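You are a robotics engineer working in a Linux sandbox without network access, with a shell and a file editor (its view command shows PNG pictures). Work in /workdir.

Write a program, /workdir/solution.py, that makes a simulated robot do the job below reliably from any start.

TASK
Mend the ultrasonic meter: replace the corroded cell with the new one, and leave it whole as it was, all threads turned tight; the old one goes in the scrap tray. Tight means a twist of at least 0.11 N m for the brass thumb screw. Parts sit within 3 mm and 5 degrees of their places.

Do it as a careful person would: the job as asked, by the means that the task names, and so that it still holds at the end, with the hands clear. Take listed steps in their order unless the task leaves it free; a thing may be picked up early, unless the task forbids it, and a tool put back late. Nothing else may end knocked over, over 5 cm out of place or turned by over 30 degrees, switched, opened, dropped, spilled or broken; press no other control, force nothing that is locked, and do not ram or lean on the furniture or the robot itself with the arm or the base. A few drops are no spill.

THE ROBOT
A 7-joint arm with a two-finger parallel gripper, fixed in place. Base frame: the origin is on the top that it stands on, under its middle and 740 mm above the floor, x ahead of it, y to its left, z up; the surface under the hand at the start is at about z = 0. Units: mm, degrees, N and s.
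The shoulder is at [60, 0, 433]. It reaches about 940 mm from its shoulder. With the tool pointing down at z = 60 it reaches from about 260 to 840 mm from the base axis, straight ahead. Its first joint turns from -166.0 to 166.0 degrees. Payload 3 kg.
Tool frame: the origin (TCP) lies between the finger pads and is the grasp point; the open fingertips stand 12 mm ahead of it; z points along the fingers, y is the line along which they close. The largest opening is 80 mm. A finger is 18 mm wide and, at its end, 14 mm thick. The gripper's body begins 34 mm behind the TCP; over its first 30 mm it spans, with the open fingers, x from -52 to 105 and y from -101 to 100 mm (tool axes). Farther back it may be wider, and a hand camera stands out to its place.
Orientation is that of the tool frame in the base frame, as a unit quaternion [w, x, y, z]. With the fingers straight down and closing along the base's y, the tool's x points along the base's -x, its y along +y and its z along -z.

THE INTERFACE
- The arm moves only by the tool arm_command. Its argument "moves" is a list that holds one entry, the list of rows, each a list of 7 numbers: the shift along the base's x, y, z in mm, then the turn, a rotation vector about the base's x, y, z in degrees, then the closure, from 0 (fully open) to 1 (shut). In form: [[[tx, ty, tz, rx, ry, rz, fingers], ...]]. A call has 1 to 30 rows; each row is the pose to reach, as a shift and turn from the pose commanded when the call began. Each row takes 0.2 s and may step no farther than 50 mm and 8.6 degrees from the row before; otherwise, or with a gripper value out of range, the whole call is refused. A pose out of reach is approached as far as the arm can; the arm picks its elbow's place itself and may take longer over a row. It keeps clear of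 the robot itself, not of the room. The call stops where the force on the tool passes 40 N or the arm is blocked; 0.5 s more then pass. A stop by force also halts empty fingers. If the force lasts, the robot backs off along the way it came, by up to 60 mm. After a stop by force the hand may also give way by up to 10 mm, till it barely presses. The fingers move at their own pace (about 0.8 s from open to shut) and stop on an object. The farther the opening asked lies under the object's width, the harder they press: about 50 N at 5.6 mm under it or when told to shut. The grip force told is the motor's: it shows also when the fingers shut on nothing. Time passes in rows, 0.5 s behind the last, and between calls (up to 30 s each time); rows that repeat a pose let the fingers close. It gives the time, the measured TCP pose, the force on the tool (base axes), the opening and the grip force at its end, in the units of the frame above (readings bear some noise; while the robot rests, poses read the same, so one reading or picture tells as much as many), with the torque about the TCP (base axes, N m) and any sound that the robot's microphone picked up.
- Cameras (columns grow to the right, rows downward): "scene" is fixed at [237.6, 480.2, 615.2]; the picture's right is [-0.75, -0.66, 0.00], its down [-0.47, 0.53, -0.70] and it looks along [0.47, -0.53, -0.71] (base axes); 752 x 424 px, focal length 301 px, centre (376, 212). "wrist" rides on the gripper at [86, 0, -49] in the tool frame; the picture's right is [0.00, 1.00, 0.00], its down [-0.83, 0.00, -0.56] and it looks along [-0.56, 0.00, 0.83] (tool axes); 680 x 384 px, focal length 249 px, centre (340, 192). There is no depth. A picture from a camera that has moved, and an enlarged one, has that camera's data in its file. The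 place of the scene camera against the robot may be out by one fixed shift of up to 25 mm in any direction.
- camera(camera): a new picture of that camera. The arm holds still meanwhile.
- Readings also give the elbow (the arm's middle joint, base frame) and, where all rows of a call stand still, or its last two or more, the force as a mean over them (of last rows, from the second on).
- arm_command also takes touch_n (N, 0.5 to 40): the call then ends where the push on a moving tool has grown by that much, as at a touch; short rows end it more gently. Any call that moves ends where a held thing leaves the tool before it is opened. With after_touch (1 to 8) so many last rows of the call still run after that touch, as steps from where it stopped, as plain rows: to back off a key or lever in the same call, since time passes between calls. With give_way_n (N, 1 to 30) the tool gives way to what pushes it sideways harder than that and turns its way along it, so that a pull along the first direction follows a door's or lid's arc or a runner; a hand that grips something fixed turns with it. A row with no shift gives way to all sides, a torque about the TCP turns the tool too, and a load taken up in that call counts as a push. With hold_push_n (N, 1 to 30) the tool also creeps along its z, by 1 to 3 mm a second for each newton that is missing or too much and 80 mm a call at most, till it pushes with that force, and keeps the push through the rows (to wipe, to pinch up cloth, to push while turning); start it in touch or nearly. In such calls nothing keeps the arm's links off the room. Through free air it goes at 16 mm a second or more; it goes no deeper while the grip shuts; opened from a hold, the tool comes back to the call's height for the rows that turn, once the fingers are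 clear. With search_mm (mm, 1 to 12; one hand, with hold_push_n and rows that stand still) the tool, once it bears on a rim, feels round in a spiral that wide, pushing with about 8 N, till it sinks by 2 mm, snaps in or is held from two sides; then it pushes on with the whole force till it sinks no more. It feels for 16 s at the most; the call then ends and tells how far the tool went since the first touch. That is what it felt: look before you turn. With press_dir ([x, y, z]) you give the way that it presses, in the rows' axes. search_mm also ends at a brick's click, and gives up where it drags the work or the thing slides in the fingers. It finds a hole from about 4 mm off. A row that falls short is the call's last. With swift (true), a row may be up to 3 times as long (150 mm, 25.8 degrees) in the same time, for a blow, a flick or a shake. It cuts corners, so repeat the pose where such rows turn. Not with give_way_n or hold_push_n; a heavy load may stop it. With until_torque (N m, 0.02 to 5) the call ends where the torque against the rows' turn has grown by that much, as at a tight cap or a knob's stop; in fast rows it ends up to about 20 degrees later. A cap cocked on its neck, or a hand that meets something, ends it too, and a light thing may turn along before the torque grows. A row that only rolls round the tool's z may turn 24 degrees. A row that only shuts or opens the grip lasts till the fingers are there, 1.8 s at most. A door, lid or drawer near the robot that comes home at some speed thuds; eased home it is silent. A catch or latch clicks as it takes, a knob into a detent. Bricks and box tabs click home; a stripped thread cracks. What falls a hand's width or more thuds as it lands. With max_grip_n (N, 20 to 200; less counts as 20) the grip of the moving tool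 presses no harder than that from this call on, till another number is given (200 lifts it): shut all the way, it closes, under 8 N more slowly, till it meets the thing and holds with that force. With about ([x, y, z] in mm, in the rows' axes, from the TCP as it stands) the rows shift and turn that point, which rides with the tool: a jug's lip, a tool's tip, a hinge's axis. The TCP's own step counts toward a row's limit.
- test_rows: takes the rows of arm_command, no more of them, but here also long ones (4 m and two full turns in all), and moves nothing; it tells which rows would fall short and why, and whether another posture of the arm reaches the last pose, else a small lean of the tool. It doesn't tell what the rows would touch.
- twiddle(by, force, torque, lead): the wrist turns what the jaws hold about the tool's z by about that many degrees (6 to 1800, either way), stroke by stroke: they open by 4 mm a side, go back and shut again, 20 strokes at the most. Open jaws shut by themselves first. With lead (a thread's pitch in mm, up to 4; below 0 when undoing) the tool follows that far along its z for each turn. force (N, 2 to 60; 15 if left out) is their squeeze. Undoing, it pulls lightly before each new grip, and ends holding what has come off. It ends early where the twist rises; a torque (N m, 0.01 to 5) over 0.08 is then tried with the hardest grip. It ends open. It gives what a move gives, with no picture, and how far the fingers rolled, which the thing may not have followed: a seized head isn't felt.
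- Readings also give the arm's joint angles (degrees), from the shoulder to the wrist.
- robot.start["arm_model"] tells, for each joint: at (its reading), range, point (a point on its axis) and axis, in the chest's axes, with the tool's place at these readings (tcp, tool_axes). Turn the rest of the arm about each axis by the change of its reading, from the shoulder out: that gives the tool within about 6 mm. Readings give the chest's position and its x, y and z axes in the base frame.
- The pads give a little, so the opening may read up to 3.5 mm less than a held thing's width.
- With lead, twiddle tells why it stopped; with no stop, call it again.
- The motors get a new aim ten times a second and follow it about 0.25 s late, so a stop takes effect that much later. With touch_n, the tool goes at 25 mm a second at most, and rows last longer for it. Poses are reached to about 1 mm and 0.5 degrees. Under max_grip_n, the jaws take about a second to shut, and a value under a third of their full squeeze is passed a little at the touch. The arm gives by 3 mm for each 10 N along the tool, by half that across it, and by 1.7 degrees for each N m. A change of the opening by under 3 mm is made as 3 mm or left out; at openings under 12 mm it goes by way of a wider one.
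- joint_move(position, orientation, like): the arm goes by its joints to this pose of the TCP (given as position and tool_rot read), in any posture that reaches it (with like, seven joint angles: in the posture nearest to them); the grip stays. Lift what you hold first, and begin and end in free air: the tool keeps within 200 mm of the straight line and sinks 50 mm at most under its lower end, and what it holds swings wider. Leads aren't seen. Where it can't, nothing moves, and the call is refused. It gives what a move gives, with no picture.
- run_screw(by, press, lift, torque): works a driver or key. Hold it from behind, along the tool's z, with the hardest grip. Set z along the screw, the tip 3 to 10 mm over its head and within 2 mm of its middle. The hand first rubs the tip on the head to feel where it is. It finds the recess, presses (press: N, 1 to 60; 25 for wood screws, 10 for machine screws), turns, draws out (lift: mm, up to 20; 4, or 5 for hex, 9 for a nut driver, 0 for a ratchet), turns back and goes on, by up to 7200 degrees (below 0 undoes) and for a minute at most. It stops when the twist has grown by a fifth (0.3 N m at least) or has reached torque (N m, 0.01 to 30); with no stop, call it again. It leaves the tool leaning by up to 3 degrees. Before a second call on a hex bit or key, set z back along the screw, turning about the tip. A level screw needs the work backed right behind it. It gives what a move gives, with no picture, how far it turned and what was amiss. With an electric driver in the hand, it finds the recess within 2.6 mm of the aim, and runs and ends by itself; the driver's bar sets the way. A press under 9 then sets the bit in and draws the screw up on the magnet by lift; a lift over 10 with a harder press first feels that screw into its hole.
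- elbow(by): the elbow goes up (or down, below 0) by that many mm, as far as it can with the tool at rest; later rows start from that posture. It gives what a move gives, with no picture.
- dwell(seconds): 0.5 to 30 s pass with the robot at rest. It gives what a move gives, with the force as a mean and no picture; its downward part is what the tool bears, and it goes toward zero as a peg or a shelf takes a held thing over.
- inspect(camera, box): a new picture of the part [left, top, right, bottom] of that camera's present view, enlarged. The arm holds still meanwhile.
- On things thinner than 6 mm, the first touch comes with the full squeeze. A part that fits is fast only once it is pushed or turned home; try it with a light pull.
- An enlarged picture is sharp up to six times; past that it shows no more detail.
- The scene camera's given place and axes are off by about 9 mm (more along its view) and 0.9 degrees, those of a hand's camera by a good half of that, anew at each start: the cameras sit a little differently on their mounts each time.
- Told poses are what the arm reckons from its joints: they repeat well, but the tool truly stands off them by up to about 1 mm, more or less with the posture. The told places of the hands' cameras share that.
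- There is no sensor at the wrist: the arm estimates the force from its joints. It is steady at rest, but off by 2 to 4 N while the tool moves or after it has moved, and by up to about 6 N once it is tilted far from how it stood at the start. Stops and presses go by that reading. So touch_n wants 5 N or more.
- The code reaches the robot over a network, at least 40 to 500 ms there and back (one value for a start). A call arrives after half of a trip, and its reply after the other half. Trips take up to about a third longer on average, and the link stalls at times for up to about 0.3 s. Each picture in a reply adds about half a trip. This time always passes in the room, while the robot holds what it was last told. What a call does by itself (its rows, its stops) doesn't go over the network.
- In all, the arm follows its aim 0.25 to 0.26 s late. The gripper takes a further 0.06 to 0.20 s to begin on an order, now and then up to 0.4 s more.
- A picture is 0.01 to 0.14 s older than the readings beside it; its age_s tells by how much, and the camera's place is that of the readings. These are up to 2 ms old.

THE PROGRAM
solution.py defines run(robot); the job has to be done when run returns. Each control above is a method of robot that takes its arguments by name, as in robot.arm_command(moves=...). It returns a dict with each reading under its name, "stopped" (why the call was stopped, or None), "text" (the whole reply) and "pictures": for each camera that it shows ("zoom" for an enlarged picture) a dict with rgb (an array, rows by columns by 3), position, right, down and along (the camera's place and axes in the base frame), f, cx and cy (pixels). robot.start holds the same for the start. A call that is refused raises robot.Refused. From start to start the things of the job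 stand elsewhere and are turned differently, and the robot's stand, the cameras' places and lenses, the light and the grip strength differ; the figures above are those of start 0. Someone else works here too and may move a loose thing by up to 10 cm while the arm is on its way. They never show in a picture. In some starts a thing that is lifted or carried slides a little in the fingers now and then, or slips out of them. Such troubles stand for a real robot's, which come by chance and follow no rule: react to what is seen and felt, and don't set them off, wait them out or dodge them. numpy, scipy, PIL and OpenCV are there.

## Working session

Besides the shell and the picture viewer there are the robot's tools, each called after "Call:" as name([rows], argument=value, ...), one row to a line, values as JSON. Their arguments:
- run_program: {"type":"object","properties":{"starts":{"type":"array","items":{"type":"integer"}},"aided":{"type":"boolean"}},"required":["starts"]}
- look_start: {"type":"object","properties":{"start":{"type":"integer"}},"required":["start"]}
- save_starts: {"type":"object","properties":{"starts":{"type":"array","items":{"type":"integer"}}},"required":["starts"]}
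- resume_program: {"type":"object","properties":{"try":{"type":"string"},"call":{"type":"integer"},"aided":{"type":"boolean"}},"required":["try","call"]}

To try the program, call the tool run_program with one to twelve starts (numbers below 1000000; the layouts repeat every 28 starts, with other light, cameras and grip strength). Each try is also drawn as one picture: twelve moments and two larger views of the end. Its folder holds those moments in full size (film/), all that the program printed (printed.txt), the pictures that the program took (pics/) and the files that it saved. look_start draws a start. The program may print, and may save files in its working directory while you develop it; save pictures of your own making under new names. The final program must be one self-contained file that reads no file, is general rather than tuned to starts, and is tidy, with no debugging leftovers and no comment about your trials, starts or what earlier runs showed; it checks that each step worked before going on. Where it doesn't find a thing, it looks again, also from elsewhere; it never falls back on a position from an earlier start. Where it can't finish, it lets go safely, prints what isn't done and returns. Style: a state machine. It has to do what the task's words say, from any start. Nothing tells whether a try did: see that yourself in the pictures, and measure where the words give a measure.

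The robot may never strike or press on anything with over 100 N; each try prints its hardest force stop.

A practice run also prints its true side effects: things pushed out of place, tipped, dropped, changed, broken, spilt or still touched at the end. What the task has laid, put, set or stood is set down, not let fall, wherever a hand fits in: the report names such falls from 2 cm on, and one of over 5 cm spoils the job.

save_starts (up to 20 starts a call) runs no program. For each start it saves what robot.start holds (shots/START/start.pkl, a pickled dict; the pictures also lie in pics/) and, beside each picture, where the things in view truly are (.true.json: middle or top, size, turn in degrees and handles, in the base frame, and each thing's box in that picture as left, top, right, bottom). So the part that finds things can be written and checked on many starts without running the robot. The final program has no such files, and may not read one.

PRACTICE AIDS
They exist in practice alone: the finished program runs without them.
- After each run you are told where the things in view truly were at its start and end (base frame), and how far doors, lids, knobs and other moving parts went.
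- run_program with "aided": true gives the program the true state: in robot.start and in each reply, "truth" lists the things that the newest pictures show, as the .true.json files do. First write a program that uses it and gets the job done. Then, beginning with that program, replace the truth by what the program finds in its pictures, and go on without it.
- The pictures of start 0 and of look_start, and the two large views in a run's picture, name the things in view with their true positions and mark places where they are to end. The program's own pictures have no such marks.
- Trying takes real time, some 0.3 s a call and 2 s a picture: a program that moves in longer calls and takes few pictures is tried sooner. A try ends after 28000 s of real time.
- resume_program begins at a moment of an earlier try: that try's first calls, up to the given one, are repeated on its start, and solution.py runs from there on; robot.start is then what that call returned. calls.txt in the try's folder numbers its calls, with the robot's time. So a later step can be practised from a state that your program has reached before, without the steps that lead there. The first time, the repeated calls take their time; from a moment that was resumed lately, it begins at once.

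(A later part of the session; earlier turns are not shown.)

Call:
run_program(starts=[6012,6013,6014,6015,6016,6017,6018,6019,6020,6021,6022,6023])

```text
start 6012: the program ran to its end; ended at 571 s after 243 calls; force stops 0; side effects: none; picture: runs/097_start6012/film.png
truly, at the start (base frame, mm): white battery cover middle [540.0, 242.0, 92.0], turned 180.0 degrees; new cell middle [408.0, 41.0, 9.0], turned -4.0 degrees; brass thumb screw middle [584.0, 242.0, 97.0], turned -180.0 degrees; brass thumb screw middle [496.0, 242.0, 97.0], turned -180.0 degrees; scrap tray top [770.0, 120.0, 4.0], turned 0.0 degrees; leaflet middle [514.0, -116.0, 133.0], turned 177.0 degrees; scrap tray middle [770.0, 120.0, 15.0], turned 180.0 degrees
truly, at the end (base frame, mm): white battery cover middle [540.0, 242.0, 92.0], turned 180.0 degrees; brass thumb screw middle [584.0, 242.0, 97.0], turned -27.0 degrees; brass thumb screw middle [496.0, 242.0, 97.0], turned -31.0 degrees; corroded cell middle [770.0, 121.0, 13.0], turned -179.0 degrees; scrap tray top [770.0, 120.0, 4.0], turned 0.0 degrees; scrap tray middle [770.0, 120.0, 15.0], turned -180.0 degrees; leaflet middle [514.0, -116.0, 133.0], turned 177.0 degrees

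start 6013: the program ran to its end; ended at 585 s after 233 calls; force stops 0; side effects: none; picture: runs/097_start6013/film.png
truly, at the start (base frame, mm): white battery cover middle [540.0, 242.0, 92.0], turned 180.0 degrees; new cell middle [437.0, 338.0, 9.0], turned 164.0 degrees; brass thumb screw middle [584.0, 242.0, 97.0], turned -180.0 degrees; brass thumb screw middle [496.0, 242.0, 97.0], turned -180.0 degrees; scrap tray top [770.0, 120.0, 4.0], turned 0.0 degrees; leaflet middle [635.0, -67.0, 133.0], turned -176.0 degrees
truly, at the end (base frame, mm): white battery cover middle [540.0, 243.0, 92.0], turned -180.0 degrees; brass thumb screw middle [584.0, 242.0, 97.0], turned -29.0 degrees; brass thumb screw middle [496.0, 242.0, 97.0], turned -28.0 degrees; corroded cell middle [770.0, 121.0, 13.0], turned 135.0 degrees; scrap tray top [770.0, 120.0, 4.0], turned 0.0 degrees; leaflet middle [635.0, -67.0, 133.0], turned -176.0 degrees; scrap tray middle [770.0, 120.0, 15.0], turned -180.0 degrees

start 6014: the program ran to its end; ended at 578 s after 235 calls; force stops 0; side effects: none; picture: runs/097_start6014/film.png
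truly, at the start (base frame, mm): white battery cover middle [342.0, -540.0, 92.0], turned 90.0 degrees; new cell middle [347.0, -392.0, 13.0], turned -92.0 degrees; brass thumb screw middle [342.0, -584.0, 97.0], turned 90.0 degrees; brass thumb screw middle [342.0, -496.0, 97.0], turned 90.0 degrees; scrap tray top [219.0, -770.0, 4.0], turned -90.0 degrees
truly, at the end (base frame, mm): white battery cover middle [342.0, -541.0, 92.0], turned 90.0 degrees; brass thumb screw middle [342.0, -584.0, 97.0], turned -119.0 degrees; brass thumb screw middle [342.0, -496.0, 97.0], turned -118.0 degrees; corroded cell middle [218.0, -765.0, 13.0], turned 91.0 degrees; scrap tray top [219.0, -770.0, 4.0], turned -90.0 degrees; leaflet middle [18.0, -486.0, 133.0], turned 90.0 degrees; scrap tray middle [219.0, -770.0, 15.0], turned 90.0 degrees

start 6015: the program ran to its end; ended at 556 s after 231 calls; force stops 0; side effects: none; picture: runs/097_start6015/film.png
truly, at the start (base frame, mm): white battery cover middle [490.0, 342.0, 92.0], turned 180.0 degrees; new cell middle [290.0, 459.0, 9.0], turned -85.0 degrees; brass thumb screw middle [534.0, 342.0, 97.0], turned -180.0 degrees; brass thumb screw middle [446.0, 342.0, 97.0], turned -180.0 degrees; scrap tray top [556.0, 439.0, 4.0], turned -10.0 degrees; leaflet middle [393.0, 101.0, 133.0], turned -169.0 degrees; scrap tray middle [556.0, 439.0, 15.0], turned 170.0 degrees
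truly, at the end (base frame, mm): white battery cover middle [490.0, 342.0, 92.0], turned -180.0 degrees; brass thumb screw middle [534.0, 342.0, 97.0], turned -29.0 degrees; brass thumb screw middle [446.0, 342.0, 97.0], turned -33.0 degrees; corroded cell middle [546.0, 435.0, 13.0], turned -70.0 degrees; scrap tray top [556.0, 439.0, 4.0], turned -10.0 degrees; scrap tray middle [556.0, 439.0, 15.0], turned 170.0 degrees; leaflet middle [393.0, 101.0, 133.0], turned -169.0 degrees

start 6016: the program ran to its end; ended at 524 s after 230 calls; force stops 0; side effects: none; picture: runs/097_start6016/film.png
truly, at the start (base frame, mm): white battery cover middle [246.0, 518.0, 92.0], turned -135.0 degrees; new cell middle [317.0, 670.0, 9.0], turned 46.0 degrees; brass thumb screw middle [277.0, 549.0, 97.0], turned -135.0 degrees; brass thumb screw middle [215.0, 486.0, 97.0], turned -135.0 degrees; scrap tray top [495.0, 594.0, 4.0], turned 45.0 degrees; leaflet middle [375.0, 227.0, 133.0], turned -138.0 degrees; scrap tray middle [495.0, 594.0, 15.0], turned -135.0 degrees
truly, at the end (base frame, mm): white battery cover middle [246.0, 518.0, 92.0], turned -135.0 degrees; brass thumb screw middle [277.0, 549.0, 97.0], turned 16.0 degrees; brass thumb screw middle [215.0, 486.0, 97.0], turned 14.0 degrees; corroded cell middle [497.0, 589.0, 13.0], turned -135.0 degrees; scrap tray top [495.0, 594.0, 4.0], turned 45.0 degrees; leaflet middle [375.0, 227.0, 133.0], turned -138.0 degrees; scrap tray middle [495.0, 594.0, 15.0], turned -135.0 degrees

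start 6017: the program ran to its end; ended at 523 s after 232 calls; force stops 0; side effects: none; picture: runs/097_start6017/film.png
truly, at the start (base frame, mm): white battery cover middle [540.0, 242.0, 92.0], turned 180.0 degrees; new cell middle [400.0, 177.0, 9.0], turned 46.0 degrees; brass thumb screw middle [584.0, 242.0, 97.0], turned -180.0 degrees; brass thumb screw middle [496.0, 242.0, 97.0], turned -180.0 degrees; scrap tray top [770.0, 120.0, 4.0], turned 0.0 degrees
truly, at the end (base frame, mm): white battery cover middle [540.0, 242.0, 92.0], turned -180.0 degrees; brass thumb screw middle [584.0, 242.0, 97.0], turned -33.0 degrees; brass thumb screw middle [496.0, 242.0, 97.0], turned -32.0 degrees; corroded cell middle [769.0, 120.0, 13.0], turned -179.0 degrees; scrap tray top [770.0, 120.0, 4.0], turned 0.0 degrees; leaflet middle [460.0, -15.0, 133.0], turned 178.0 degrees; scrap tray middle [770.0, 120.0, 15.0], turned 180.0 degrees

start 6018: the program ran to its end; ended at 679 s after 254 calls; force stops 0; side effects: none; picture: runs/097_start6018/film.png
truly, at the start (base frame, mm): white battery cover middle [588.0, -175.0, 92.0], turned 135.0 degrees; new cell middle [419.0, 32.0, 11.0], turned -103.0 degrees; brass thumb screw middle [620.0, -206.0, 97.0], turned 135.0 degrees; brass thumb screw middle [557.0, -144.0, 97.0], turned 135.0 degrees; scrap tray top [665.0, -424.0, 4.0], turned -45.0 degrees; leaflet middle [311.0, -308.0, 133.0], turned 138.0 degrees
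truly, at the end (base frame, mm): white battery cover middle [588.0, -175.0, 92.0], turned 135.0 degrees; brass thumb screw middle [620.0, -206.0, 97.0], turned -73.0 degrees; brass thumb screw middle [557.0, -144.0, 97.0], turned -75.0 degrees; corroded cell middle [664.0, -423.0, 13.0], turned 136.0 degrees; scrap tray top [665.0, -424.0, 4.0], turned -45.0 degrees; leaflet middle [311.0, -308.0, 133.0], turned 138.0 degrees; scrap tray middle [665.0, -424.0, 15.0], turned 135.0 degrees

start 6019: the program ran to its end; ended at 557 s after 232 calls; force stops 0; side effects: none; picture: runs/097_start6019/film.png
truly, at the start (base frame, mm): white battery cover middle [540.0, 242.0, 92.0], turned 180.0 degrees; new cell middle [386.0, 216.0, 12.0], turned 95.0 degrees; brass thumb screw middle [584.0, 242.0, 97.0], turned -180.0 degrees; brass thumb screw middle [496.0, 242.0, 97.0], turned -180.0 degrees; scrap tray top [770.0, 120.0, 4.0], turned 0.0 degrees
truly, at the end (base frame, mm): white battery cover middle [540.0, 243.0, 92.0], turned -180.0 degrees; brass thumb screw middle [584.0, 242.0, 97.0], turned -28.0 degrees; brass thumb screw middle [496.0, 242.0, 97.0], turned -27.0 degrees; corroded cell middle [770.0, 122.0, 13.0], turned -180.0 degrees; scrap tray top [770.0, 120.0, 4.0], turned 0.0 degrees; leaflet middle [590.0, -79.0, 133.0], turned -174.0 degrees; scrap tray middle [770.0, 120.0, 15.0], turned 180.0 degrees

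start 6020: the program ran to its end; ended at 577 s after 279 calls; force stops 0; side effects: none; picture: runs/097_start6020/film.png
truly, at the start (base frame, mm): white battery cover middle [540.0, 192.0, 92.0], turned 180.0 degrees; new cell middle [378.0, 320.0, 9.0], turned -49.0 degrees; brass thumb screw middle [584.0, 192.0, 97.0], turned -180.0 degrees; brass thumb screw middle [496.0, 192.0, 97.0], turned -180.0 degrees; scrap tray top [770.0, 70.0, 4.0], turned 0.0 degrees
truly, at the end (base frame, mm): white battery cover middle [540.0, 193.0, 92.0], turned -180.0 degrees; brass thumb screw middle [584.0, 192.0, 97.0], turned -158.0 degrees; brass thumb screw middle [496.0, 192.0, 97.0], turned -156.0 degrees; corroded cell middle [769.0, 73.0, 13.0], turned -180.0 degrees; scrap tray top [770.0, 70.0, 4.0], turned 0.0 degrees; scrap tray middle [770.0, 70.0, 15.0], turned -180.0 degrees; leaflet middle [461.0, -140.0, 133.0], turned 178.0 degrees

start 6021: the program ran to its end; ended at 548 s after 231 calls; force stops 0; side effects: none; picture: runs/097_start6021/film.png
truly, at the start (base frame, mm): white battery cover middle [540.0, 292.0, 92.0], turned 180.0 degrees; new cell middle [358.0, 452.0, 9.0], turned 149.0 degrees; brass thumb screw middle [584.0, 292.0, 97.0], turned -180.0 degrees; brass thumb screw middle [496.0, 292.0, 97.0], turned -180.0 degrees; scrap tray top [770.0, 170.0, 4.0], turned 0.0 degrees
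truly, at the end (base frame, mm): white battery cover middle [540.0, 292.0, 92.0], turned -180.0 degrees; brass thumb screw middle [584.0, 292.0, 97.0], turned -30.0 degrees; brass thumb screw middle [496.0, 292.0, 97.0], turned -31.0 degrees; corroded cell middle [768.0, 161.0, 13.0], turned 180.0 degrees; scrap tray top [770.0, 170.0, 4.0], turned 0.0 degrees; scrap tray middle [770.0, 170.0, 15.0], turned -180.0 degrees; leaflet middle [514.0, -52.0, 133.0], turned -176.0 degrees

start 6022: the program ran to its end; ended at 566 s after 231 calls; force stops 0; side effects: none; picture: runs/097_start6022/film.png
truly, at the start (base frame, mm): white battery cover middle [540.0, 292.0, 92.0], turned 180.0 degrees; new cell middle [341.0, 415.0, 9.0], turned -106.0 degrees; brass thumb screw middle [584.0, 292.0, 97.0], turned -180.0 degrees; brass thumb screw middle [496.0, 292.0, 97.0], turned -180.0 degrees; scrap tray top [770.0, 170.0, 4.0], turned 0.0 degrees; leaflet middle [508.0, -28.0, 133.0], turned -172.0 degrees
truly, at the end (base frame, mm): white battery cover middle [540.0, 293.0, 92.0], turned -180.0 degrees; brass thumb screw middle [584.0, 292.0, 97.0], turned -27.0 degrees; brass thumb screw middle [496.0, 292.0, 97.0], turned -29.0 degrees; corroded cell middle [769.0, 157.0, 13.0], turned -180.0 degrees; scrap tray top [770.0, 170.0, 4.0], turned 0.0 degrees; leaflet middle [508.0, -28.0, 133.0], turned -172.0 degrees; scrap tray middle [770.0, 170.0, 15.0], turned -180.0 degrees

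start 6023: the program ran to its end; ended at 403 s after 173 calls; force stops 0; side effects: none; picture: runs/097_start6023/film.png
truly, at the start (base frame, mm): white battery cover middle [490.0, 192.0, 92.0], turned 180.0 degrees; new cell middle [326.0, 258.0, 9.0], turned 14.0 degrees; brass thumb screw middle [534.0, 192.0, 97.0], turned -180.0 degrees; brass thumb screw middle [446.0, 192.0, 97.0], turned -180.0 degrees; scrap tray top [720.0, 70.0, 4.0], turned 0.0 degrees; leaflet middle [439.0, -116.0, 133.0], turned -175.0 degrees
truly, at the end (base frame, mm): white battery cover middle [490.0, 135.0, 98.0], turned -180.0 degrees; new cell middle [326.0, 258.0, 9.0], turned 14.0 degrees; brass thumb screw middle [534.0, 135.0, 108.0], turned 16.0 degrees; brass thumb screw middle [446.0, 135.0, 108.0], turned 9.0 degrees; corroded cell middle [732.0, 133.0, 9.0], turned -180.0 degrees; scrap tray top [718.0, 69.0, 4.0], turned 0.0 degrees; scrap tray middle [718.0, 69.0, 15.0], turned -180.0 degrees; leaflet middle [439.0, -116.0, 133.0], turned -175.0 degrees
Stopped: the step bin_old_cell failed again and again. Not done: the old cell is not in the scrap tray; the new cell is not in the meter; the cover is not on the meter; the thumb screws are not tight.
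```

```bash
cd /workdir && md5sum solution.py final.py && ls -d */097* 2>/dev/null | head -3; ls; cat t24.py; cat build.sh
```

```text
1f66df647a1b036bd4bc19488703a3d8  solution.py
1f66df647a1b036bd4bc19488703a3d8  final.py
runs/097_start6012
runs/097_start6013
runs/097_start6014
bak
base.py
build.sh
cal1.py
cal2.py
cal3.py
cal4.py
cal5.py
cal6.py
drops.sh
e0.npy
e_1.py
e_2.py
e_3.py
e_4.py
e_5.py
e_6.py
e_7.py
ed.py
ex1.py
final.py
geo.py
mont.py
pics
preset.py
preset2.py
runs
shots
show.sh
solution.py
src
start0
t1.py
t10.py
t11.py
t12.py
t13.py
t14.py
t15.py
t16.py
t17.py
t18.py
t19.py
t2.py
t20.py
t21.pkl
t21.py
t22.pkl
t22.py
t23.py
t24.py
t25.py
t26.py
t27.py
t28.py
t29.py
t3.py
t30.py
t31.pkl
t31.py
t32.py
t33.py
t34.py
t35.py
t36.py
t37.py
t38.py
t39.py
t4.py
t5.py
t6.py
t7.py
t8.py
t9.py
tab.py
x_cell.py
x_coverdrop.py
x_drop.py
x_elbow.py
x_faults.py
x_notight.py
x_probe.py
x_probe_full.py
x_side.py
x_side2.py
x_torque.py
x_wrist.py
import sys,glob,cv2,numpy as np
# t24.py RUNDIR first last out
d,a,b,out=sys.argv[1],int(sys.argv[2]),int(sys.argv[3]),sys.argv[4]
ims=[]
for f in sorted(glob.glob('runs/'+d+'/pics/*.png')):
    n=int(f.split('/')[-1][:3])
    if a<=n<=b:
        im=cv2.resize(cv2.imread(f),(380,215),interpolation=cv2.INTER_AREA)
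        cv2.putText(im,f.split('/')[-1],(4,16),0,.5,(0,255,255),2); ims.append(im)
while len(ims)%4: ims.append(np.zeros_like(ims[0]))
cv2.imwrite('pics/'+out,np.vstack([np.hstack(ims[i:i+4]) for i in range(0,len(ims),4)]))
#!/bin/bash
# build.sh [dev]
cd /workdir
cat src/a_geom.py src/b_view.py src/c_find.py src/d_arm.py src/e_job.py > solution.py
if [ "$1" = dev ]; then cat src/z_dev.py >> solution.py; [ -n "$2" ] && echo "$2" >> solution.py; fi
python3 -c "import ast;ast.parse(open('solution.py').read())" && wc -l solution.py
```

```bash
cd /workdir && cat src/e_job.py
```

```text
# ---------------------------------------------------------------- ways to grasp

@dataclass
class Grasp:
    """A way to take a cell: the tool's pose in the cell's frame, and the cell's in the tool's once it is centred."""
    cost: float
    tool: np.ndarray
    opening: float
    width: float
    in_hand: np.ndarray


# opening, shift across the cell, turn about the upright, lean about the cell's axis, cost
SIDE_GRIPS = [(34, 0, 0, 0, 0), (25, 0, 0, 0, 1)] + [
    (opening, side * shift, side * turn, side * lean, cost) for side in (-1, 1)
    for opening, shift, turn, lean, cost in ((50, 12, 0, 0, 5), (76, 25, 0, 0, 8), (25, 0, 0, 10, 5),
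                                             (40, 0, 25, 0, 6), (48, 0, 38, 0, 12))]
# opening, shift along the cell, turn about the upright, cost
END_GRIPS = [(66, 0, 0, 0), (58, 0, 0, 1), (80, -11, 0, 4), (80, 11, 0, 4), (72, 0, -12, 6), (72, 0, 12, 6)]


@cache
def cell_grasps():
    """All the ways to take a lying cell, by its sides or by its ends, the plainest first."""
    grasps = []
    for facing, height, tilt, along in grid((0, 180), (4.5, 6, 7.5, 9), (0, -12, 12, -24, 24, -36, 36),
                                            (0, -4, 4, -11, 11, -18, 18)):
        hand = motion(rz=facing) @ motion(ry=tilt) @ motion(z=height) @ DOWN
        for opening, shift, turn, lean, cost in SIDE_GRIPS:
            grasps.append(Grasp(cost + height + abs(tilt) + abs(along) / 2,
                                motion(along, shift, rx=lean) @ motion(rz=turn) @ hand,
                                opening, 2 * CELL_RADIUS, inverse(motion(along) @ hand)))
    for facing, height, tilt, shift in grid((90, 270), (4.5, 7, 10, 13, 16), range(-48, 49, 6), (0, -6, 6)):
        above = motion(shift, z=height) @ DOWN
        for opening, along, turn, cost in END_GRIPS:
            grasps.append(Grasp(cost + height + abs(tilt) / 2 + 2 * abs(shift) + 12,
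                                motion(along, rz=facing + turn) @ motion(ry=tilt) @ above,
                                opening, CELL_LENGTH, inverse(motion(rz=facing) @ above)))
    return sorted(grasps, key=lambda grasp: grasp.cost)


def upright(pose):
    """The same long axis, rolled so that y is level."""
    return level(*place(pose), yaw_of(pose)) @ motion(ry=-np.degrees(np.arcsin(pose[2, 0])))


def from_above(frame, height):
    """The tool pointing down at that height of a frame, facing the way along its x that suits the wrist."""
    return min((frame @ motion(z=height, rz=facing) @ DOWN for facing in (0, 180)), key=wrist_strain)


def first_found(poses):
    return next((pose for pose in poses if pose is not None), None)


# ---------------------------------------------------------------- the job

TRAVEL_Z = 380.0
COVER_REST_Y, COVER_CARRY_Z, COVER_OPENING = 57.0, 105.0, 58.0
HOLDER_LEAN = 7.0
STROKE, STROKE_ROWS = 235.0, 10
TIGHT_TORQUES, FINAL_NIP = (0.15, 0.15, 0.125, 0.125), 44


class Job:
    """What is known of the bench, and one method for each state. A state returns the next one's name."""

    def __init__(self, robot):
        self.arm = Arm(robot)
        self.start_views = [View(picture) for picture in robot.start["pictures"].values()]
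        self.meter = self.leaflet = None
        self.things = dict.fromkeys(SHAPES)  # where each loose thing last was
        self.screws = {1: "tight", -1: "tight"}
        self.cover_state = "on"  # or "parked", "astray", "in the way"
        self.surveyed = self.old_pulled = self.old_binned = self.new_seated = False
        self.misses = 0  # close looks that showed no cell, or no room at it
        self.snags = []  # tool poses at which a cell could not be taken

    @property
    def wanted_cell(self):
        return "new cell" if self.old_binned else "old cell"

    @property
    def cover_home(self):
        return raised(self.meter, DECK_Z)

    @property
    def seat(self):
        """A cell's place in the holder, rolled so that the hand on it leans away from the parked cover."""
        return self.meter @ motion(z=CELL_SEAT_Z, rx=HOLDER_LEAN)

    def left_to_do(self):
        steps = [("the old cell is not in the scrap tray", self.old_binned),
                 ("the new cell is not in the meter", self.new_seated),
                 ("the cover is not on the meter", self.cover_state == "on"),
                 ("the thumb screws are not tight", all(state == "tight" for state in self.screws.values()))]
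        return [words for words, done in steps if not done]

    def choose_step(self):
        screws = set(self.screws.values())
        if not self.surveyed:
            return "locate_meter"
        if not self.new_seated:
            if screws != {"loose"}:
                return "undo_screw"
            if self.cover_state != "parked":
                return "fetch_cover"
            return "fetch_cell" if self.old_pulled else "pull_old_cell"
        if self.cover_state != "on":
            return "fetch_cover" if screws == {"loose"} else "undo_screw"
        if "loose" in screws:
            return "start_screw"
        return "tighten_screw" if "started" in screws else "withdraw"

    # ------------------------------------------------------------ getting about

    def obstacles(self, *without):
        """All that is known to be in the way, but for what is held and what is named."""
        without += (self.arm.load.name,) if self.arm.load else ()
        solids = [(np.eye(4), box) for box in ROBOT_STAND + [TABLE] * ("table" not in without)]
        solids += [(self.meter, box) for box in METER_PARTS + CELL_HOLDER + SCREW_STAND + PEG_STRIP]
        if self.leaflet is not None:
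            solids += [(self.leaflet @ pose, box) for pose, box in leaflet_solids()]
        for name, pose in self.things.items():
            if pose is not None and name not in without:
                solids += [(pose, box) for box in SHAPES[name]]
        return pack(solids)

    def room(self, tool, obstacles, opening=None):
        return gap(pack(self.arm.solids(tool, opening)), obstacles)

    def ways(self, start, goal):
        """Corners by which to get to a goal, the lowest first. A load may also go round an end of the meter."""
        yield [start, goal]
        for z in np.arange(max(start[2, 3], goal[2, 3]), TRAVEL_Z + 6, 6):
            first, last = raised(start, z - start[2, 3]), raised(goal, z - goal[2, 3])
            yield [first, last]
            for x in (-125, 125) if self.arm.load and z < 200 else ():
                corner = motion(*apply(self.meter, (x, -10, z)) - place(first)) @ first
                if reachable(corner) and distance(first, corner) + distance(corner, last) < distance(first, last) + 90:
                    yield [first, corner, last]

    def travel(self, goal):
        """Go to a pose by the lowest way that keeps clear of everything known."""
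        start, obstacles = self.arm.pose, self.obstacles()
        margin, step = (15.0, 20.0) if self.arm.load else (8.0, 40.0)
        if distance(start, goal) < 12:
            margin = max(min(margin, self.room(start, obstacles) - 1, self.room(goal, obstacles) - 1), 2.0)
        for way in self.ways(start, goal):
            poses = (pose for a, b in zip(way, way[1:]) for pose in straight_way(a, b, 12, 6))
            if all(self.room(pose, obstacles) > margin for pose in poses):
                break
        self.arm.move(*[pose for pose in way if min(distance(pose, start), distance(pose, goal)) > 1], goal, step=step)

    def lookout(self, point, z, wrist):
        """A clear pose at least that high above a point, drawn in toward the robot as far as the arm needs."""
        offset = np.asarray(point)[:2] - SHOULDER
        tool = tool_at((*(SHOULDER + np.clip(np.linalg.norm(offset), 330, 720) * unit(offset)), z), wrist)
        while self.meter is not None and tool[2, 3] < TRAVEL_Z and self.room(tool, self.obstacles()) < 20:
            tool = raised(tool, 20)
        return tool

    def search(self, name, find):
        """Look for a loose thing above its last place, then from all round. Gives the view that showed it."""
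        last = self.things[name]
        spots = [] if last is None else [(place(last), last[2, 3] + 150, wrist_angle(self.arm.pose))]
        spots += [] if last is None else [(place(last), 240, wrist) for wrist in (70, -50, -170)]
        spots += [(place(self.meter), 320, wrist) for wrist in (-170, -50, 70)]
        spots += [(apply(self.meter, (x, y, 0)), 280, wrist)
                  for x, y, wrist in ((220, 0, -170), (120, -150, -50), (-150, -120, 70), (-180, 90, -50),
                                      (90, 120, -170), (220, 0, 10), (0, -120, 60), (-100, 100, 60))]
        for point, z, wrist in spots:
            self.travel(self.lookout(point, z, np.clip(wrist, -170, 70)))
            view = self.arm.look()
            pose = find(view)
            if pose is not None:
                self.things[name] = pose
                return view
        raise Unfinished(f"the {name} was not found")

    def free_spot(self, yaws, z, opening):
        """A pose for the held thing on the open table in front of the meter, with its origin at height z."""
        load, obstacles, here = self.arm.load, self.obstacles("table"), place(self.arm.pose)[:2]
        others = [pose for name, pose in self.things.items()
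                  if name in ("cover", self.wanted_cell) and name != load.name and pose is not None]
        choices = []
        for x, y, yaw in grid(range(-240, 261, 20), range(-160, 61, 20), yaws):
            spot = self.meter @ level(x, y, z, yaw)
            tool, crowding = spot @ inverse(load.pose), sum(max(190 - distance(spot, other), 0) for other in others)
            choices.append((np.linalg.norm(place(spot)[:2] - here) + abs(yaw) + 3 * crowding
                            + 10 * wrist_strain(tool), tool))
        for margin in (14, 6):
            for _, tool in sorted(choices, key=lambda choice: choice[0]):
                if reachable(tool) and self.room(tool, obstacles, opening) > margin:
                    return tool @ load.pose
        raise Unfinished("there is no free place on the table")

    def take(self, tool, load):
        """Go down to a tool pose with open fingers and shut them on the thing."""
        arm = self.arm
        left = arm.feel(tool, 9)
        if left > 4:
            raise Blocked("the fingers met something on the way down")
        if left > 0.8 and arm.reading["stopped"]:
            arm.move(raised(arm.pose, 1))
        arm.shut(200)
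        if not arm.holds(load.width):
            raise Blocked(f"the fingers did not close on the {load.name}")
        arm.load = load

    def release(self, opening, rise):
        """Let go of the held thing and draw the hand up."""
        self.things[self.arm.load.name] = self.arm.held
        self.arm.open(opening)
        self.arm.move(raised(self.arm.pose, rise))

    def close_look(self, pose, box, margin):
        return self.arm.look_at(apply(pose, corners_of(grown(box, margin))))

    # ------------------------------------------------------------ getting to know the bench

    def locate_meter(self):
        arm = self.arm
        if arm.behind_mast:
            arm.pass_mast()
        arm.rise(TRAVEL_Z)
        if arm.elbow_lean > 170:
            return "unwind_arm"
        spots = [(place(pose), 0) for view in self.start_views for pose in find_meter(view, 0.75)[:2]]
        spots += [(place(arm.pose), wrist) for wrist in (-45, 45, -135, -90, 0, 70, -170)]
        for spot, wrist in spots:
            arm.move(self.lookout(spot, TRAVEL_Z, wrist))
            if any(self.confirm_meter(meter) for meter in find_meter(arm.look(), 0.75)[:2]):
                return "survey"
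        raise Unfinished("the meter was not found")

    def confirm_meter(self, meter):
        """Look at a likely meter till two views agree; a drawing or a chance likeness doesn't stay in place."""
        earlier = [meter]
        for wrist in (65.0, -55.0, -170.0):
            self.arm.move(self.lookout(place(meter), TRAVEL_Z, wrist))
            view = self.arm.look()
            found = find_meter(view, 0.9)[:3]
            for pose, other in itertools.product(found, earlier):
                if distance(pose, other) < 35 and abs(wrap(yaw_of(pose) - yaw_of(other))) < 12:
                    self.set_meter(pose)
                    self.arm.cast = view.cast
                    return True
            earlier += found
        return False

    def set_meter(self, meter):
        self.meter = meter
        self.things.update({"cover": self.cover_home, "old cell": self.seat})

    def survey(self):
        arm, views = self.arm, []
        for wrist in (65.0, -55.0, -170.0):
            self.travel(self.lookout(place(self.meter), 340.0, wrist))
            arm.lift_elbow(25)
            views.append(arm.look())
        self.leaflet = find_leaflet(views, self.meter)
        self.calibrate_camera()
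        for view in views:
            view.pose = view.told @ motion(*arm.mount_error)
        self.leaflet = find_leaflet(views, self.meter)
        self.things["scrap tray"] = first_found(find_tray(view) for view in views)
        self.things["new cell"] = first_found(find_cell(view, "new cell", self.meter, self.leaflet) for view in views)
        self.surveyed = True
        return "choose_step"

    def calibrate_camera(self):
        arm, sightings = self.arm, []
        for wrist, x, z in ((-170, 75, 185), (-110, -35, 175), (-50, 75, 175), (10, -35, 190), (70, 75, 180)):
            self.travel(tool_at(apply(self.meter, (x, 45, z)), wrist))
            arm.lift_elbow(25)
            view = self.close_look(self.meter, (*LCD, LCD_Z, LCD_Z), 24)
            view.blockers += [(self.cover_home, box) for box in [grown(COVER_BOX, 1)] + HEAD_BOXES]
            rough = match_lcd(view, self.meter, 26, np.arange(-6, 6.1, 1.5))
            pose, share = fit_outline([view], lcd_outline, rough, (5, 5, 8, 1, 1, 3), (3, 1.5, 0.8), dark_line=True)
            if share > 0.7:
                sightings.append((view, pose))
        if len(sightings) < 3:
            raise Blocked("the display was not made out")
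        arm.mount_error, meter = calibrate(sightings, self.meter)
        self.set_meter(meter)

    # ------------------------------------------------------------ the thumb screws

    def screw_pose(self, end, out, wrist):
        """The tool on the head of a screw that stands out by that many mm."""
        return tool_at(apply(self.meter, (end * SCREW_X, 0, DECK_Z + COVER_HEIGHT + 14 + out)), wrist)

    def reach_screw(self, end, out, wrist):
        goal = self.screw_pose(end, out, wrist)
        self.arm.open(30)
        self.travel(raised(goal, 28))
        if self.arm.feel(goal, 9) > 3:
            raise Blocked("the fingers met something at a screw")

    def stroke(self, way, grip):
        """Grip the head, turn it (1 undoes, -1 tightens) along its thread, let go and roll back."""
        rise, opened = way * THREAD_PITCH * STROKE / 360, 1 - 28 / 80
< truncated lines 306-413 >
...d and tilt_of(in_hand) < 3 else "park_cover"

    def right_cover(self):
        """Tip a cover that has fallen over back onto its rim, with one fingertip against its top."""
        arm, cover = self.arm, self.things["cover"]
        corners, back = apply(cover, corners_of(COVER_BOX)), unit(cover[:3, 2] * (1, 1, 0))
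        middle = corners.mean(0)
        tool = from_above(level(*middle[:2], corners[:, 2].max(), yaw_of(cover)), FINGERTIP - 11)
        tool = raised(tool, ((corners - middle) @ back).max() + 5 - COVER_OPENING / 2, back)
        self.travel(raised(tool, 25))
        if arm.feel(tool, 9) < 4:
            arm.feel(raised(tool, -68, back), 10)
        return "back_off"

    def measure_held_cover(self):
        guess = self.arm.held
        cover = fit_cover(self.close_look(guess, COVER_BOX, 8), guess, (8, 1.2, 5, 2, 8, 1.5))
        if cover is not None:
            self.arm.load.pose = inverse(self.arm.pose) @ cover

    def ease_cover(self, goal):
        """Level the cover and feel its way to a pose close by, looking how it lies in the fingers."""
        arm = self.arm
        for attempt in range(5):
            x, y, z = place(arm.held)
            arm.move(arm.bringing(level(x, y, max(z + attempt, goal[2, 3]), yaw_of(arm.held))), step=6)
            arm.feel(arm.bringing(goal), 10)
            self.measure_held_cover()
            if misfit(COVER_BOX, arm.held, goal) < 2:
                return
        raise Blocked("the cover does not get to its place")

    def set_cover_down(self, goal):
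        """Carry the cover low and set it down; gives how far from that pose it then lies."""
        arm = self.arm
        over = raised(goal, COVER_CARRY_Z - goal[2, 3] if goal[2, 3] > 60 else 22)
        if min(arm.held[2, 3], goal[2, 3]) < 60:
            self.travel(arm.bringing(raised(over, 10)))
        self.measure_held_cover()
        self.ease_cover(over)
        self.ease_cover(raised(goal, 9))
        arm.move(arm.bringing(raised(goal, 8)))
        down = arm.bringing(raised(goal, -1.5))
        if arm.feel(down, 12, step=2) > 4:
            arm.feel(down, 12, step=2)
        self.release(COVER_OPENING, 45)
        return misfit(COVER_BOX, self.things["cover"], goal) if self.measure_cover() else np.inf

    def park_cover(self):
        """The cover rests on the meter's flat top, a short way off, unless it has to go on the table."""
        if self.cover_state != "in the way" and self.arm.held[2, 3] > 60:
            goal = self.meter @ motion(y=COVER_REST_Y, z=LCD_Z)
        else:
            goal = self.free_spot((0,), 0, COVER_OPENING)
        if self.set_cover_down(goal) < 4:
            self.cover_state = "parked"
        return "choose_step"

    def seat_cover(self):
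        if self.set_cover_down(self.cover_home) < 2.5:
            self.things["cover"], self.cover_state = self.cover_home, "on"
        return "choose_step"

    # ------------------------------------------------------------ the cells

    def suits_holder(self, in_hand, width, obstacles, leeway=0):
        """Whether a cell that is held in that way can be pressed into the holder."""
        tool = self.seat @ inverse(in_hand)
        return (width < CELL_LENGTH and reachable(tool) and wrist_strain(tool) < 6 + leeway
                and tilt_of(tool) < 16 + 2 * leeway and gap(pack(hand_solids(tool, 25, width)), obstacles) > 1 - leeway)

    def grasp_risk(self, cell, grasp, obstacles):
        """A cost for little room on the way down, for shoving the cell into things, and for having failed before."""
        tool = cell @ grasp.tool
        hand, wrist = pack(hand_solids(raised(tool, 3), grasp.opening, 0)), pack(wrist_solids(tool))
        before, after = (min(gap(pack([(raised(upright(pose), 2), CELL_BOX)]), obstacles), 0)
                         for pose in (cell, tool @ grasp.in_hand))
        failures = sum(distance(tool, snag) < 7 and abs(tool[:3, 1] @ snag[:3, 1]) > 0.99 for snag in self.snags)
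        return (3 * max(3 - gap(hand, obstacles), 0) + max(40 - gap(wrist, obstacles), 0) / 2
                + 3 * max(before - after, 0) + 15 * failures)

    def plan_cell_grasp(self, name):
        """The plainest way to take a cell that leaves the hand clear of all else, or None."""
        cell, obstacles, best = self.things[name], self.obstacles(name), (np.inf, None)
        for grasp in cell_grasps():
            if grasp.cost > best[0]:
                break
            tool = cell @ grasp.tool
            if reachable(tool) and gap(pack(hand_solids(tool, grasp.opening, 0)), obstacles) > 0.8:
                cost = grasp.cost + wrist_strain(tool) + self.grasp_risk(cell, grasp, obstacles)
                if name == "new cell":
                    direct = self.suits_holder(grasp.in_hand, grasp.width, obstacles)
                    cost += wrist_strain(self.seat @ inverse(grasp.in_hand)) if direct else 14
                best = min(best, (cost, grasp), key=lambda plan: plan[0])
        return best[1]

    def in_tray(self, pose):
        tray = self.things["scrap tray"]
        return tray is not None and np.all(np.abs(place(inverse(tray) @ pose)) < (62, 42, TRAY_HEIGHT))

    def fetch_cell(self):
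        arm, name = self.arm, self.wanted_cell
        far = self.search(name, lambda view: find_cell(view, name, self.meter, self.leaflet))
        rough, grasp = self.things[name], self.plan_cell_grasp(name)
        if name == "old cell" and self.in_tray(rough):
            return "check_tray"
        arm.open(grasp.opening if grasp else 50)
        if grasp and self.misses % 2 == 0:
            over = raised(rough @ grasp.tool, 50)
        else:
            over = self.lookout(place(rough), 80, wrist_angle(arm.pose))
        self.travel(raised(over, 20 * (self.misses % 3)))
        near = self.close_look(rough, CELL_BOX, 18)
        cell = find_cell(near, name, self.meter, self.leaflet, [rough])
        if cell is None or distance(cell, rough) > 12:
            self.things[name] = rough if cell is None else cell
            self.misses += cell is None
            return "fetch_cell"
        cell, _ = fit_outline([near, far], cell_outline, cell, (4, 4, 4, .01, 5, 6), (3, 1.5, 1))
        self.things[name] = cell = upright(raised(cell, max(CELL_RADIUS - cell[2, 3], 0)))
        grasp = self.plan_cell_grasp(name)
        if grasp is None:
            self.misses += 1
            if distance(cell, self.things["cover"]) < 190:
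                self.cover_state = "in the way"
            raise Blocked(f"the fingers find no room at the {name}")
        tool = cell @ grasp.tool
        arm.open(grasp.opening)
        self.snags.append(tool)
        self.travel(raised(tool, 28))
        self.take(tool, Load(name, grasp.width, grasp.in_hand))
        self.snags, self.misses = [], 0
        arm.move(raised(tool, 25), step=8)
        return "insert_cell" if self.old_binned else "bin_old_cell"

    def pull_old_cell(self):
        grasp = from_above(self.seat, 4.5)
        self.arm.open(25)
        self.travel(raised(grasp, 28))
        self.old_pulled = True
        self.take(grasp, Load("old cell", 2 * CELL_RADIUS, inverse(grasp) @ self.seat))
        self.arm.move(raised(grasp, 25), step=4)
        return "bin_old_cell"

    def plan_drop(self):
        """A tool pose that holds the cell just over the tray's floor."""
        arm, obstacles, choices = self.arm, self.obstacles("scrap tray"), []
        for x, y, yaw, tilt in grid((0, -22, 22), (0, -10, 10), range(0, 360, 15), (0, -10, 10, -20, 20)):
            z = TRAY_FLOOR + CELL_RADIUS + 3 + 26 * np.sin(np.radians(abs(tilt)))
            tool = arm.bringing(self.things["scrap tray"] @ level(x, y, z, yaw) @ motion(ry=tilt))
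            roll = abs(wrist_angle(tool) - wrist_angle(arm.pose))
            across = abs(np.sin(np.radians(yaw))) * (20 if arm.load.width < CELL_LENGTH else 200)
            choices.append((abs(x) + 3 * abs(y) + 4 * abs(tilt) + 0.1 * roll + across + 3 * wrist_strain(tool), tool))
        for _, tool in sorted(choices, key=lambda choice: choice[0]):
            if reachable(tool) and self.room(tool, obstacles, arm.width + 9) > 6:
                return tool
        raise Blocked("the tray is out of reach")

    def bin_old_cell(self):
        arm = self.arm
        if self.things["scrap tray"] is None:
            self.search("scrap tray", find_tray)
        drop = self.plan_drop()
        self.travel(self.lookout(place(drop) - 55 * drop[:3, 0], 120, wrist_angle(drop)))
        last, self.things["scrap tray"] = self.things["scrap tray"], find_tray(arm.look())
        if self.things["scrap tray"] is None or distance(last, self.things["scrap tray"]) > 15:
            return "bin_old_cell"
        drop = self.plan_drop()
        self.travel(raised(drop, 40))
        if arm.feel(drop, 7) > 15:
            raise Blocked("the cell met something over the tray")
        self.release(arm.width + 9, 100)
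        return "check_tray"

    def check_tray(self):
        self.arm.open(COVER_OPENING)
        tray = self.things["scrap tray"]
        view = self.close_look(tray, TRAY_PARTS[-1], 25)
        floor = apply(tray, grid(range(-62, 63, 2), range(-42, 43, 2), [TRAY_FLOOR + CELL_RADIUS]))
        area = 4 * np.count_nonzero(view.sample(view.hue_map("brown"), view.project(floor)) > 0.06)
        self.old_binned = area > 120
        return "choose_step"

    def lay_cell_down(self):
        """Put the cell on the open table, where it can be taken as the holder needs."""
        arm, opening = self.arm, self.arm.width + 10
        goal = arm.bringing(self.free_spot(range(-90, 91, 30), CELL_RADIUS + 0.5, opening))
        self.travel(raised(goal, 20))
        arm.feel(goal, 7)
        self.release(opening, 30)
        return "choose_step"

    def measure_held_cell(self):
        """See how the cell lies in the fingers; gives whether it can go into the holder like that."""
        arm = self.arm
        cell = fit_held_cell(self.close_look(arm.held, CELL_BOX, 10), arm.held)
        if cell is not None:
            arm.load.pose = inverse(arm.pose) @ cell
        return cell is not None and self.suits_holder(arm.load.pose, arm.load.width, self.obstacles(), leeway=2)

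    def insert_cell(self):
        arm, seat = self.arm, self.seat
        if not self.suits_holder(arm.load.pose, arm.load.width, self.obstacles(), leeway=1):
            return "lay_cell_down"
        self.travel(arm.bringing(motion(*(-45 * self.meter[:3, 1])) @ raised(seat, 34)))
        for height in (34, 21):
            if not self.measure_held_cell():
                return "lay_cell_down"
            arm.move(arm.bringing(raised(seat, height)), step=15)
        self.measure_held_cell()
        arm.move(arm.bringing(raised(seat, 19)))
        arm.feel(arm.bringing(raised(seat, -6)), 22, step=2.5)
        if arm.held[2, 3] > seat[2, 3] + 4:
            arm.move(raised(arm.pose, 20), step=5)
            return "insert_cell"
        arm.move(arm.pose)
        self.release(25, 25)
        return "check_cell"

    def check_cell(self):
        """Press the cell home with the shut fingertips, and see that it lies the right way round."""
        arm, seat = self.arm, upright(self.seat)
        on_top = from_above(seat, CELL_RADIUS + FINGERTIP)
        arm.open(6)
        arm.move(raised(on_top, 10))
        arm.feel(raised(on_top, -6), 18, step=2.5)
        proud = arm.pose[2, 3] - on_top[2, 3]
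        arm.move(raised(on_top, 42))
        arm.open(COVER_OPENING)
        cell = find_cell(self.close_look(seat, CELL_BOX, 12), "new cell", self.meter, self.leaflet)
        self.new_seated = cell is not None and -3 < proud < 1.5 and misfit((-25, 25, 0, 0, 0, 0), cell, seat) < 3
        return "choose_step"

    # ------------------------------------------------------------ ending, and mishaps

    def withdraw(self):
        self.travel(self.lookout(place(self.meter), 280, -45))
        return "done"

    def draw_clear(self):
        arm = self.arm
        if not arm.load and (arm.reading["gripper_force"] > 3 or arm.closure == 1):
            arm.open(np.clip(arm.width + 9, 25, 80))
        arm.follow(straight_way(arm.pose, raised(arm.pose, np.clip(TRAVEL_Z - arm.pose[2, 3], 0, 35)), 10))

    def back_off(self):
        """Get clear after a mishap; what is still held is set down, to be taken afresh."""
        if self.arm.load and self.arm.load.name == "cover":
            return "park_cover"
        self.draw_clear()
        self.arm.lift_elbow(120)
        return "lay_cell_down" if self.arm.load else "choose_step"

    def unwind_arm(self):
        """Take the hand high up and bring the arm back into its plain posture."""
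        arm = self.arm
        self.draw_clear()
        with suppress(Stuck):
            arm.move(raised(arm.pose, max(TRAVEL_Z - arm.pose[2, 3], 0)))
        if arm.pose[2, 3] > LEAFLET_HEIGHT + 70:
            goal = self.lookout(place(arm.pose), TRAVEL_Z, np.clip(wrist_angle(arm.pose), -110, 20))
            arm.swing(goal, (azimuth(goal), 0, 0, 125, 0, 55, wrist_angle(goal)))
        return "back_off" if arm.load else "choose_step"

    def give_up(self, mishaps):
        """Set down what is held, let go and take the hand away."""
        arm = self.arm
        with suppress(*mishaps):
            if arm.load:
                getattr(self, self.back_off())()
        with suppress(*mishaps):
            if arm.load:
                arm.feel(raised(arm.pose, FINGERTIP - arm.pose[2, 3]), 7)
                arm.open(min(arm.width + 10, 80))
        with suppress(*mishaps):
            self.draw_clear()


# Each state, and how often it may be entered before the job is given up.
STATES = {"locate_meter": 5, "survey": 3, "choose_step": 90, "undo_screw": 10, "fetch_cover": 16, "park_cover": 8,
          "pull_old_cell": 3, "bin_old_cell": 10, "check_tray": 5, "fetch_cell": 24, "lay_cell_down": 8,
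          "insert_cell": 12, "check_cell": 6, "seat_cover": 8, "start_screw": 8, "tighten_screw": 6, "withdraw": 3,
          "back_off": 24, "right_cover": 4, "unwind_arm": 6}


def run(robot):
    job, state, visits = Job(robot), "locate_meter", Counter()
    setbacks = (Blocked, robot.Refused, ValueError, cv2.error)  # the last two come from fits that break down
    try:
        while state != "done":
            visits[state] += 1
            if visits[state] > STATES[state]:
                raise Unfinished(f"the step {state} failed again and again")
            try:
                state = getattr(job, state)()
            except Dropped as dropped:
                name, pose = dropped.args
                job.things[name], state = pose, "back_off"
            except Stuck:
                state = "unwind_arm"
            except setbacks:
                state = "back_off"
    except Unfinished as reason:
        job.give_up(setbacks + (Dropped, Unfinished))
        print(f"Stopped: {reason}. Not done: {'; '.join(job.left_to_do()) or 'the hand is not back'}.")
```

```bash
cd /workdir && ls runs/097_start6023; ls runs/097_start6023/pics | tail -40; cat runs/097_start6023/printed.txt; tail -75 runs/097_start6023/calls.txt | cut -c1-160
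```

```text
calls.txt
film
film.png
pics
printed.txt
solution.py
153_wrist.json
153_wrist.png
156_wrist.json
156_wrist.png
159_wrist.json
159_wrist.png
161_wrist.json
161_wrist.png
164_wrist.json
164_wrist.png
167_wrist.json
167_wrist.png
169_wrist.json
169_wrist.png
172_wrist.json
172_wrist.png
175_wrist.json
175_wrist.png
177_wrist.json
177_wrist.png
179_wrist.json
179_wrist.png
183_wrist.json
183_wrist.png
185_wrist.json
185_wrist.png
187_wrist.json
187_wrist.png
191_wrist.json
191_wrist.png
193_wrist.json
193_wrist.png
195_wrist.json
195_wrist.png
198_wrist.json
198_wrist.png
201_wrist.json
201_wrist.png
203_wrist.json
203_wrist.png
Stopped: the step bin_old_cell failed again and again. Not done: the old cell is not in the scrap tray; the new cell is not in the meter; the cover is not on the meter; the thumb screws are not tight.
99 230.8 s arm_command
100 233.2 s arm_command
101 234.5 s arm_command
102 236.8 s arm_command
103 241.9 s arm_command
104 242.1 s camera
105 247.4 s arm_command
106 249.1 s arm_command
107 249.3 s camera
108 253.4 s arm_command
109 253.6 s camera
110 258.6 s arm_command
111 258.9 s camera
112 264.2 s arm_command
113 265.9 s arm_command
114 266.2 s camera
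115 270.3 s arm_command
116 270.5 s camera
117 275.5 s arm_command
118 275.7 s camera
119 281.0 s arm_command
120 282.7 s arm_command
121 282.9 s camera
122 287.0 s arm_command
123 287.2 s camera
124 292.2 s arm_command
125 292.4 s camera
126 297.7 s arm_command
127 299.4 s arm_command
128 299.6 s camera
129 303.8 s arm_command
130 304.0 s camera
131 309.1 s arm_command
132 309.3 s camera
133 314.8 s arm_command
134 316.6 s arm_command
135 316.8 s camera
136 320.8 s arm_command
137 321.0 s camera
138 326.0 s arm_command
139 326.2 s camera
140 331.5 s arm_command
141 333.2 s arm_command
142 333.4 s camera
143 337.7 s arm_command
144 337.9 s camera
145 342.9 s arm_command
146 343.1 s camera
147 348.4 s arm_command
148 350.1 s arm_command
149 350.3 s camera
150 354.4 s arm_command
151 354.6 s camera
152 359.7 s arm_command
153 359.9 s camera
154 365.0 s arm_command
155 366.9 s arm_command
156 367.1 s camera
157 371.2 s arm_command
158 371.4 s camera
159 376.4 s arm_command
160 376.6 s camera
161 381.9 s arm_command
162 383.6 s arm_command
163 383.8 s camera
164 388.1 s arm_command
165 388.3 s camera
166 393.2 s arm_command
167 393.4 s camera
168 395.3 s arm_command
169 398.0 s arm_command
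170 399.2 s arm_command
171 400.4 s arm_command
172 401.5 s arm_command
173 403.2 s arm_command
```

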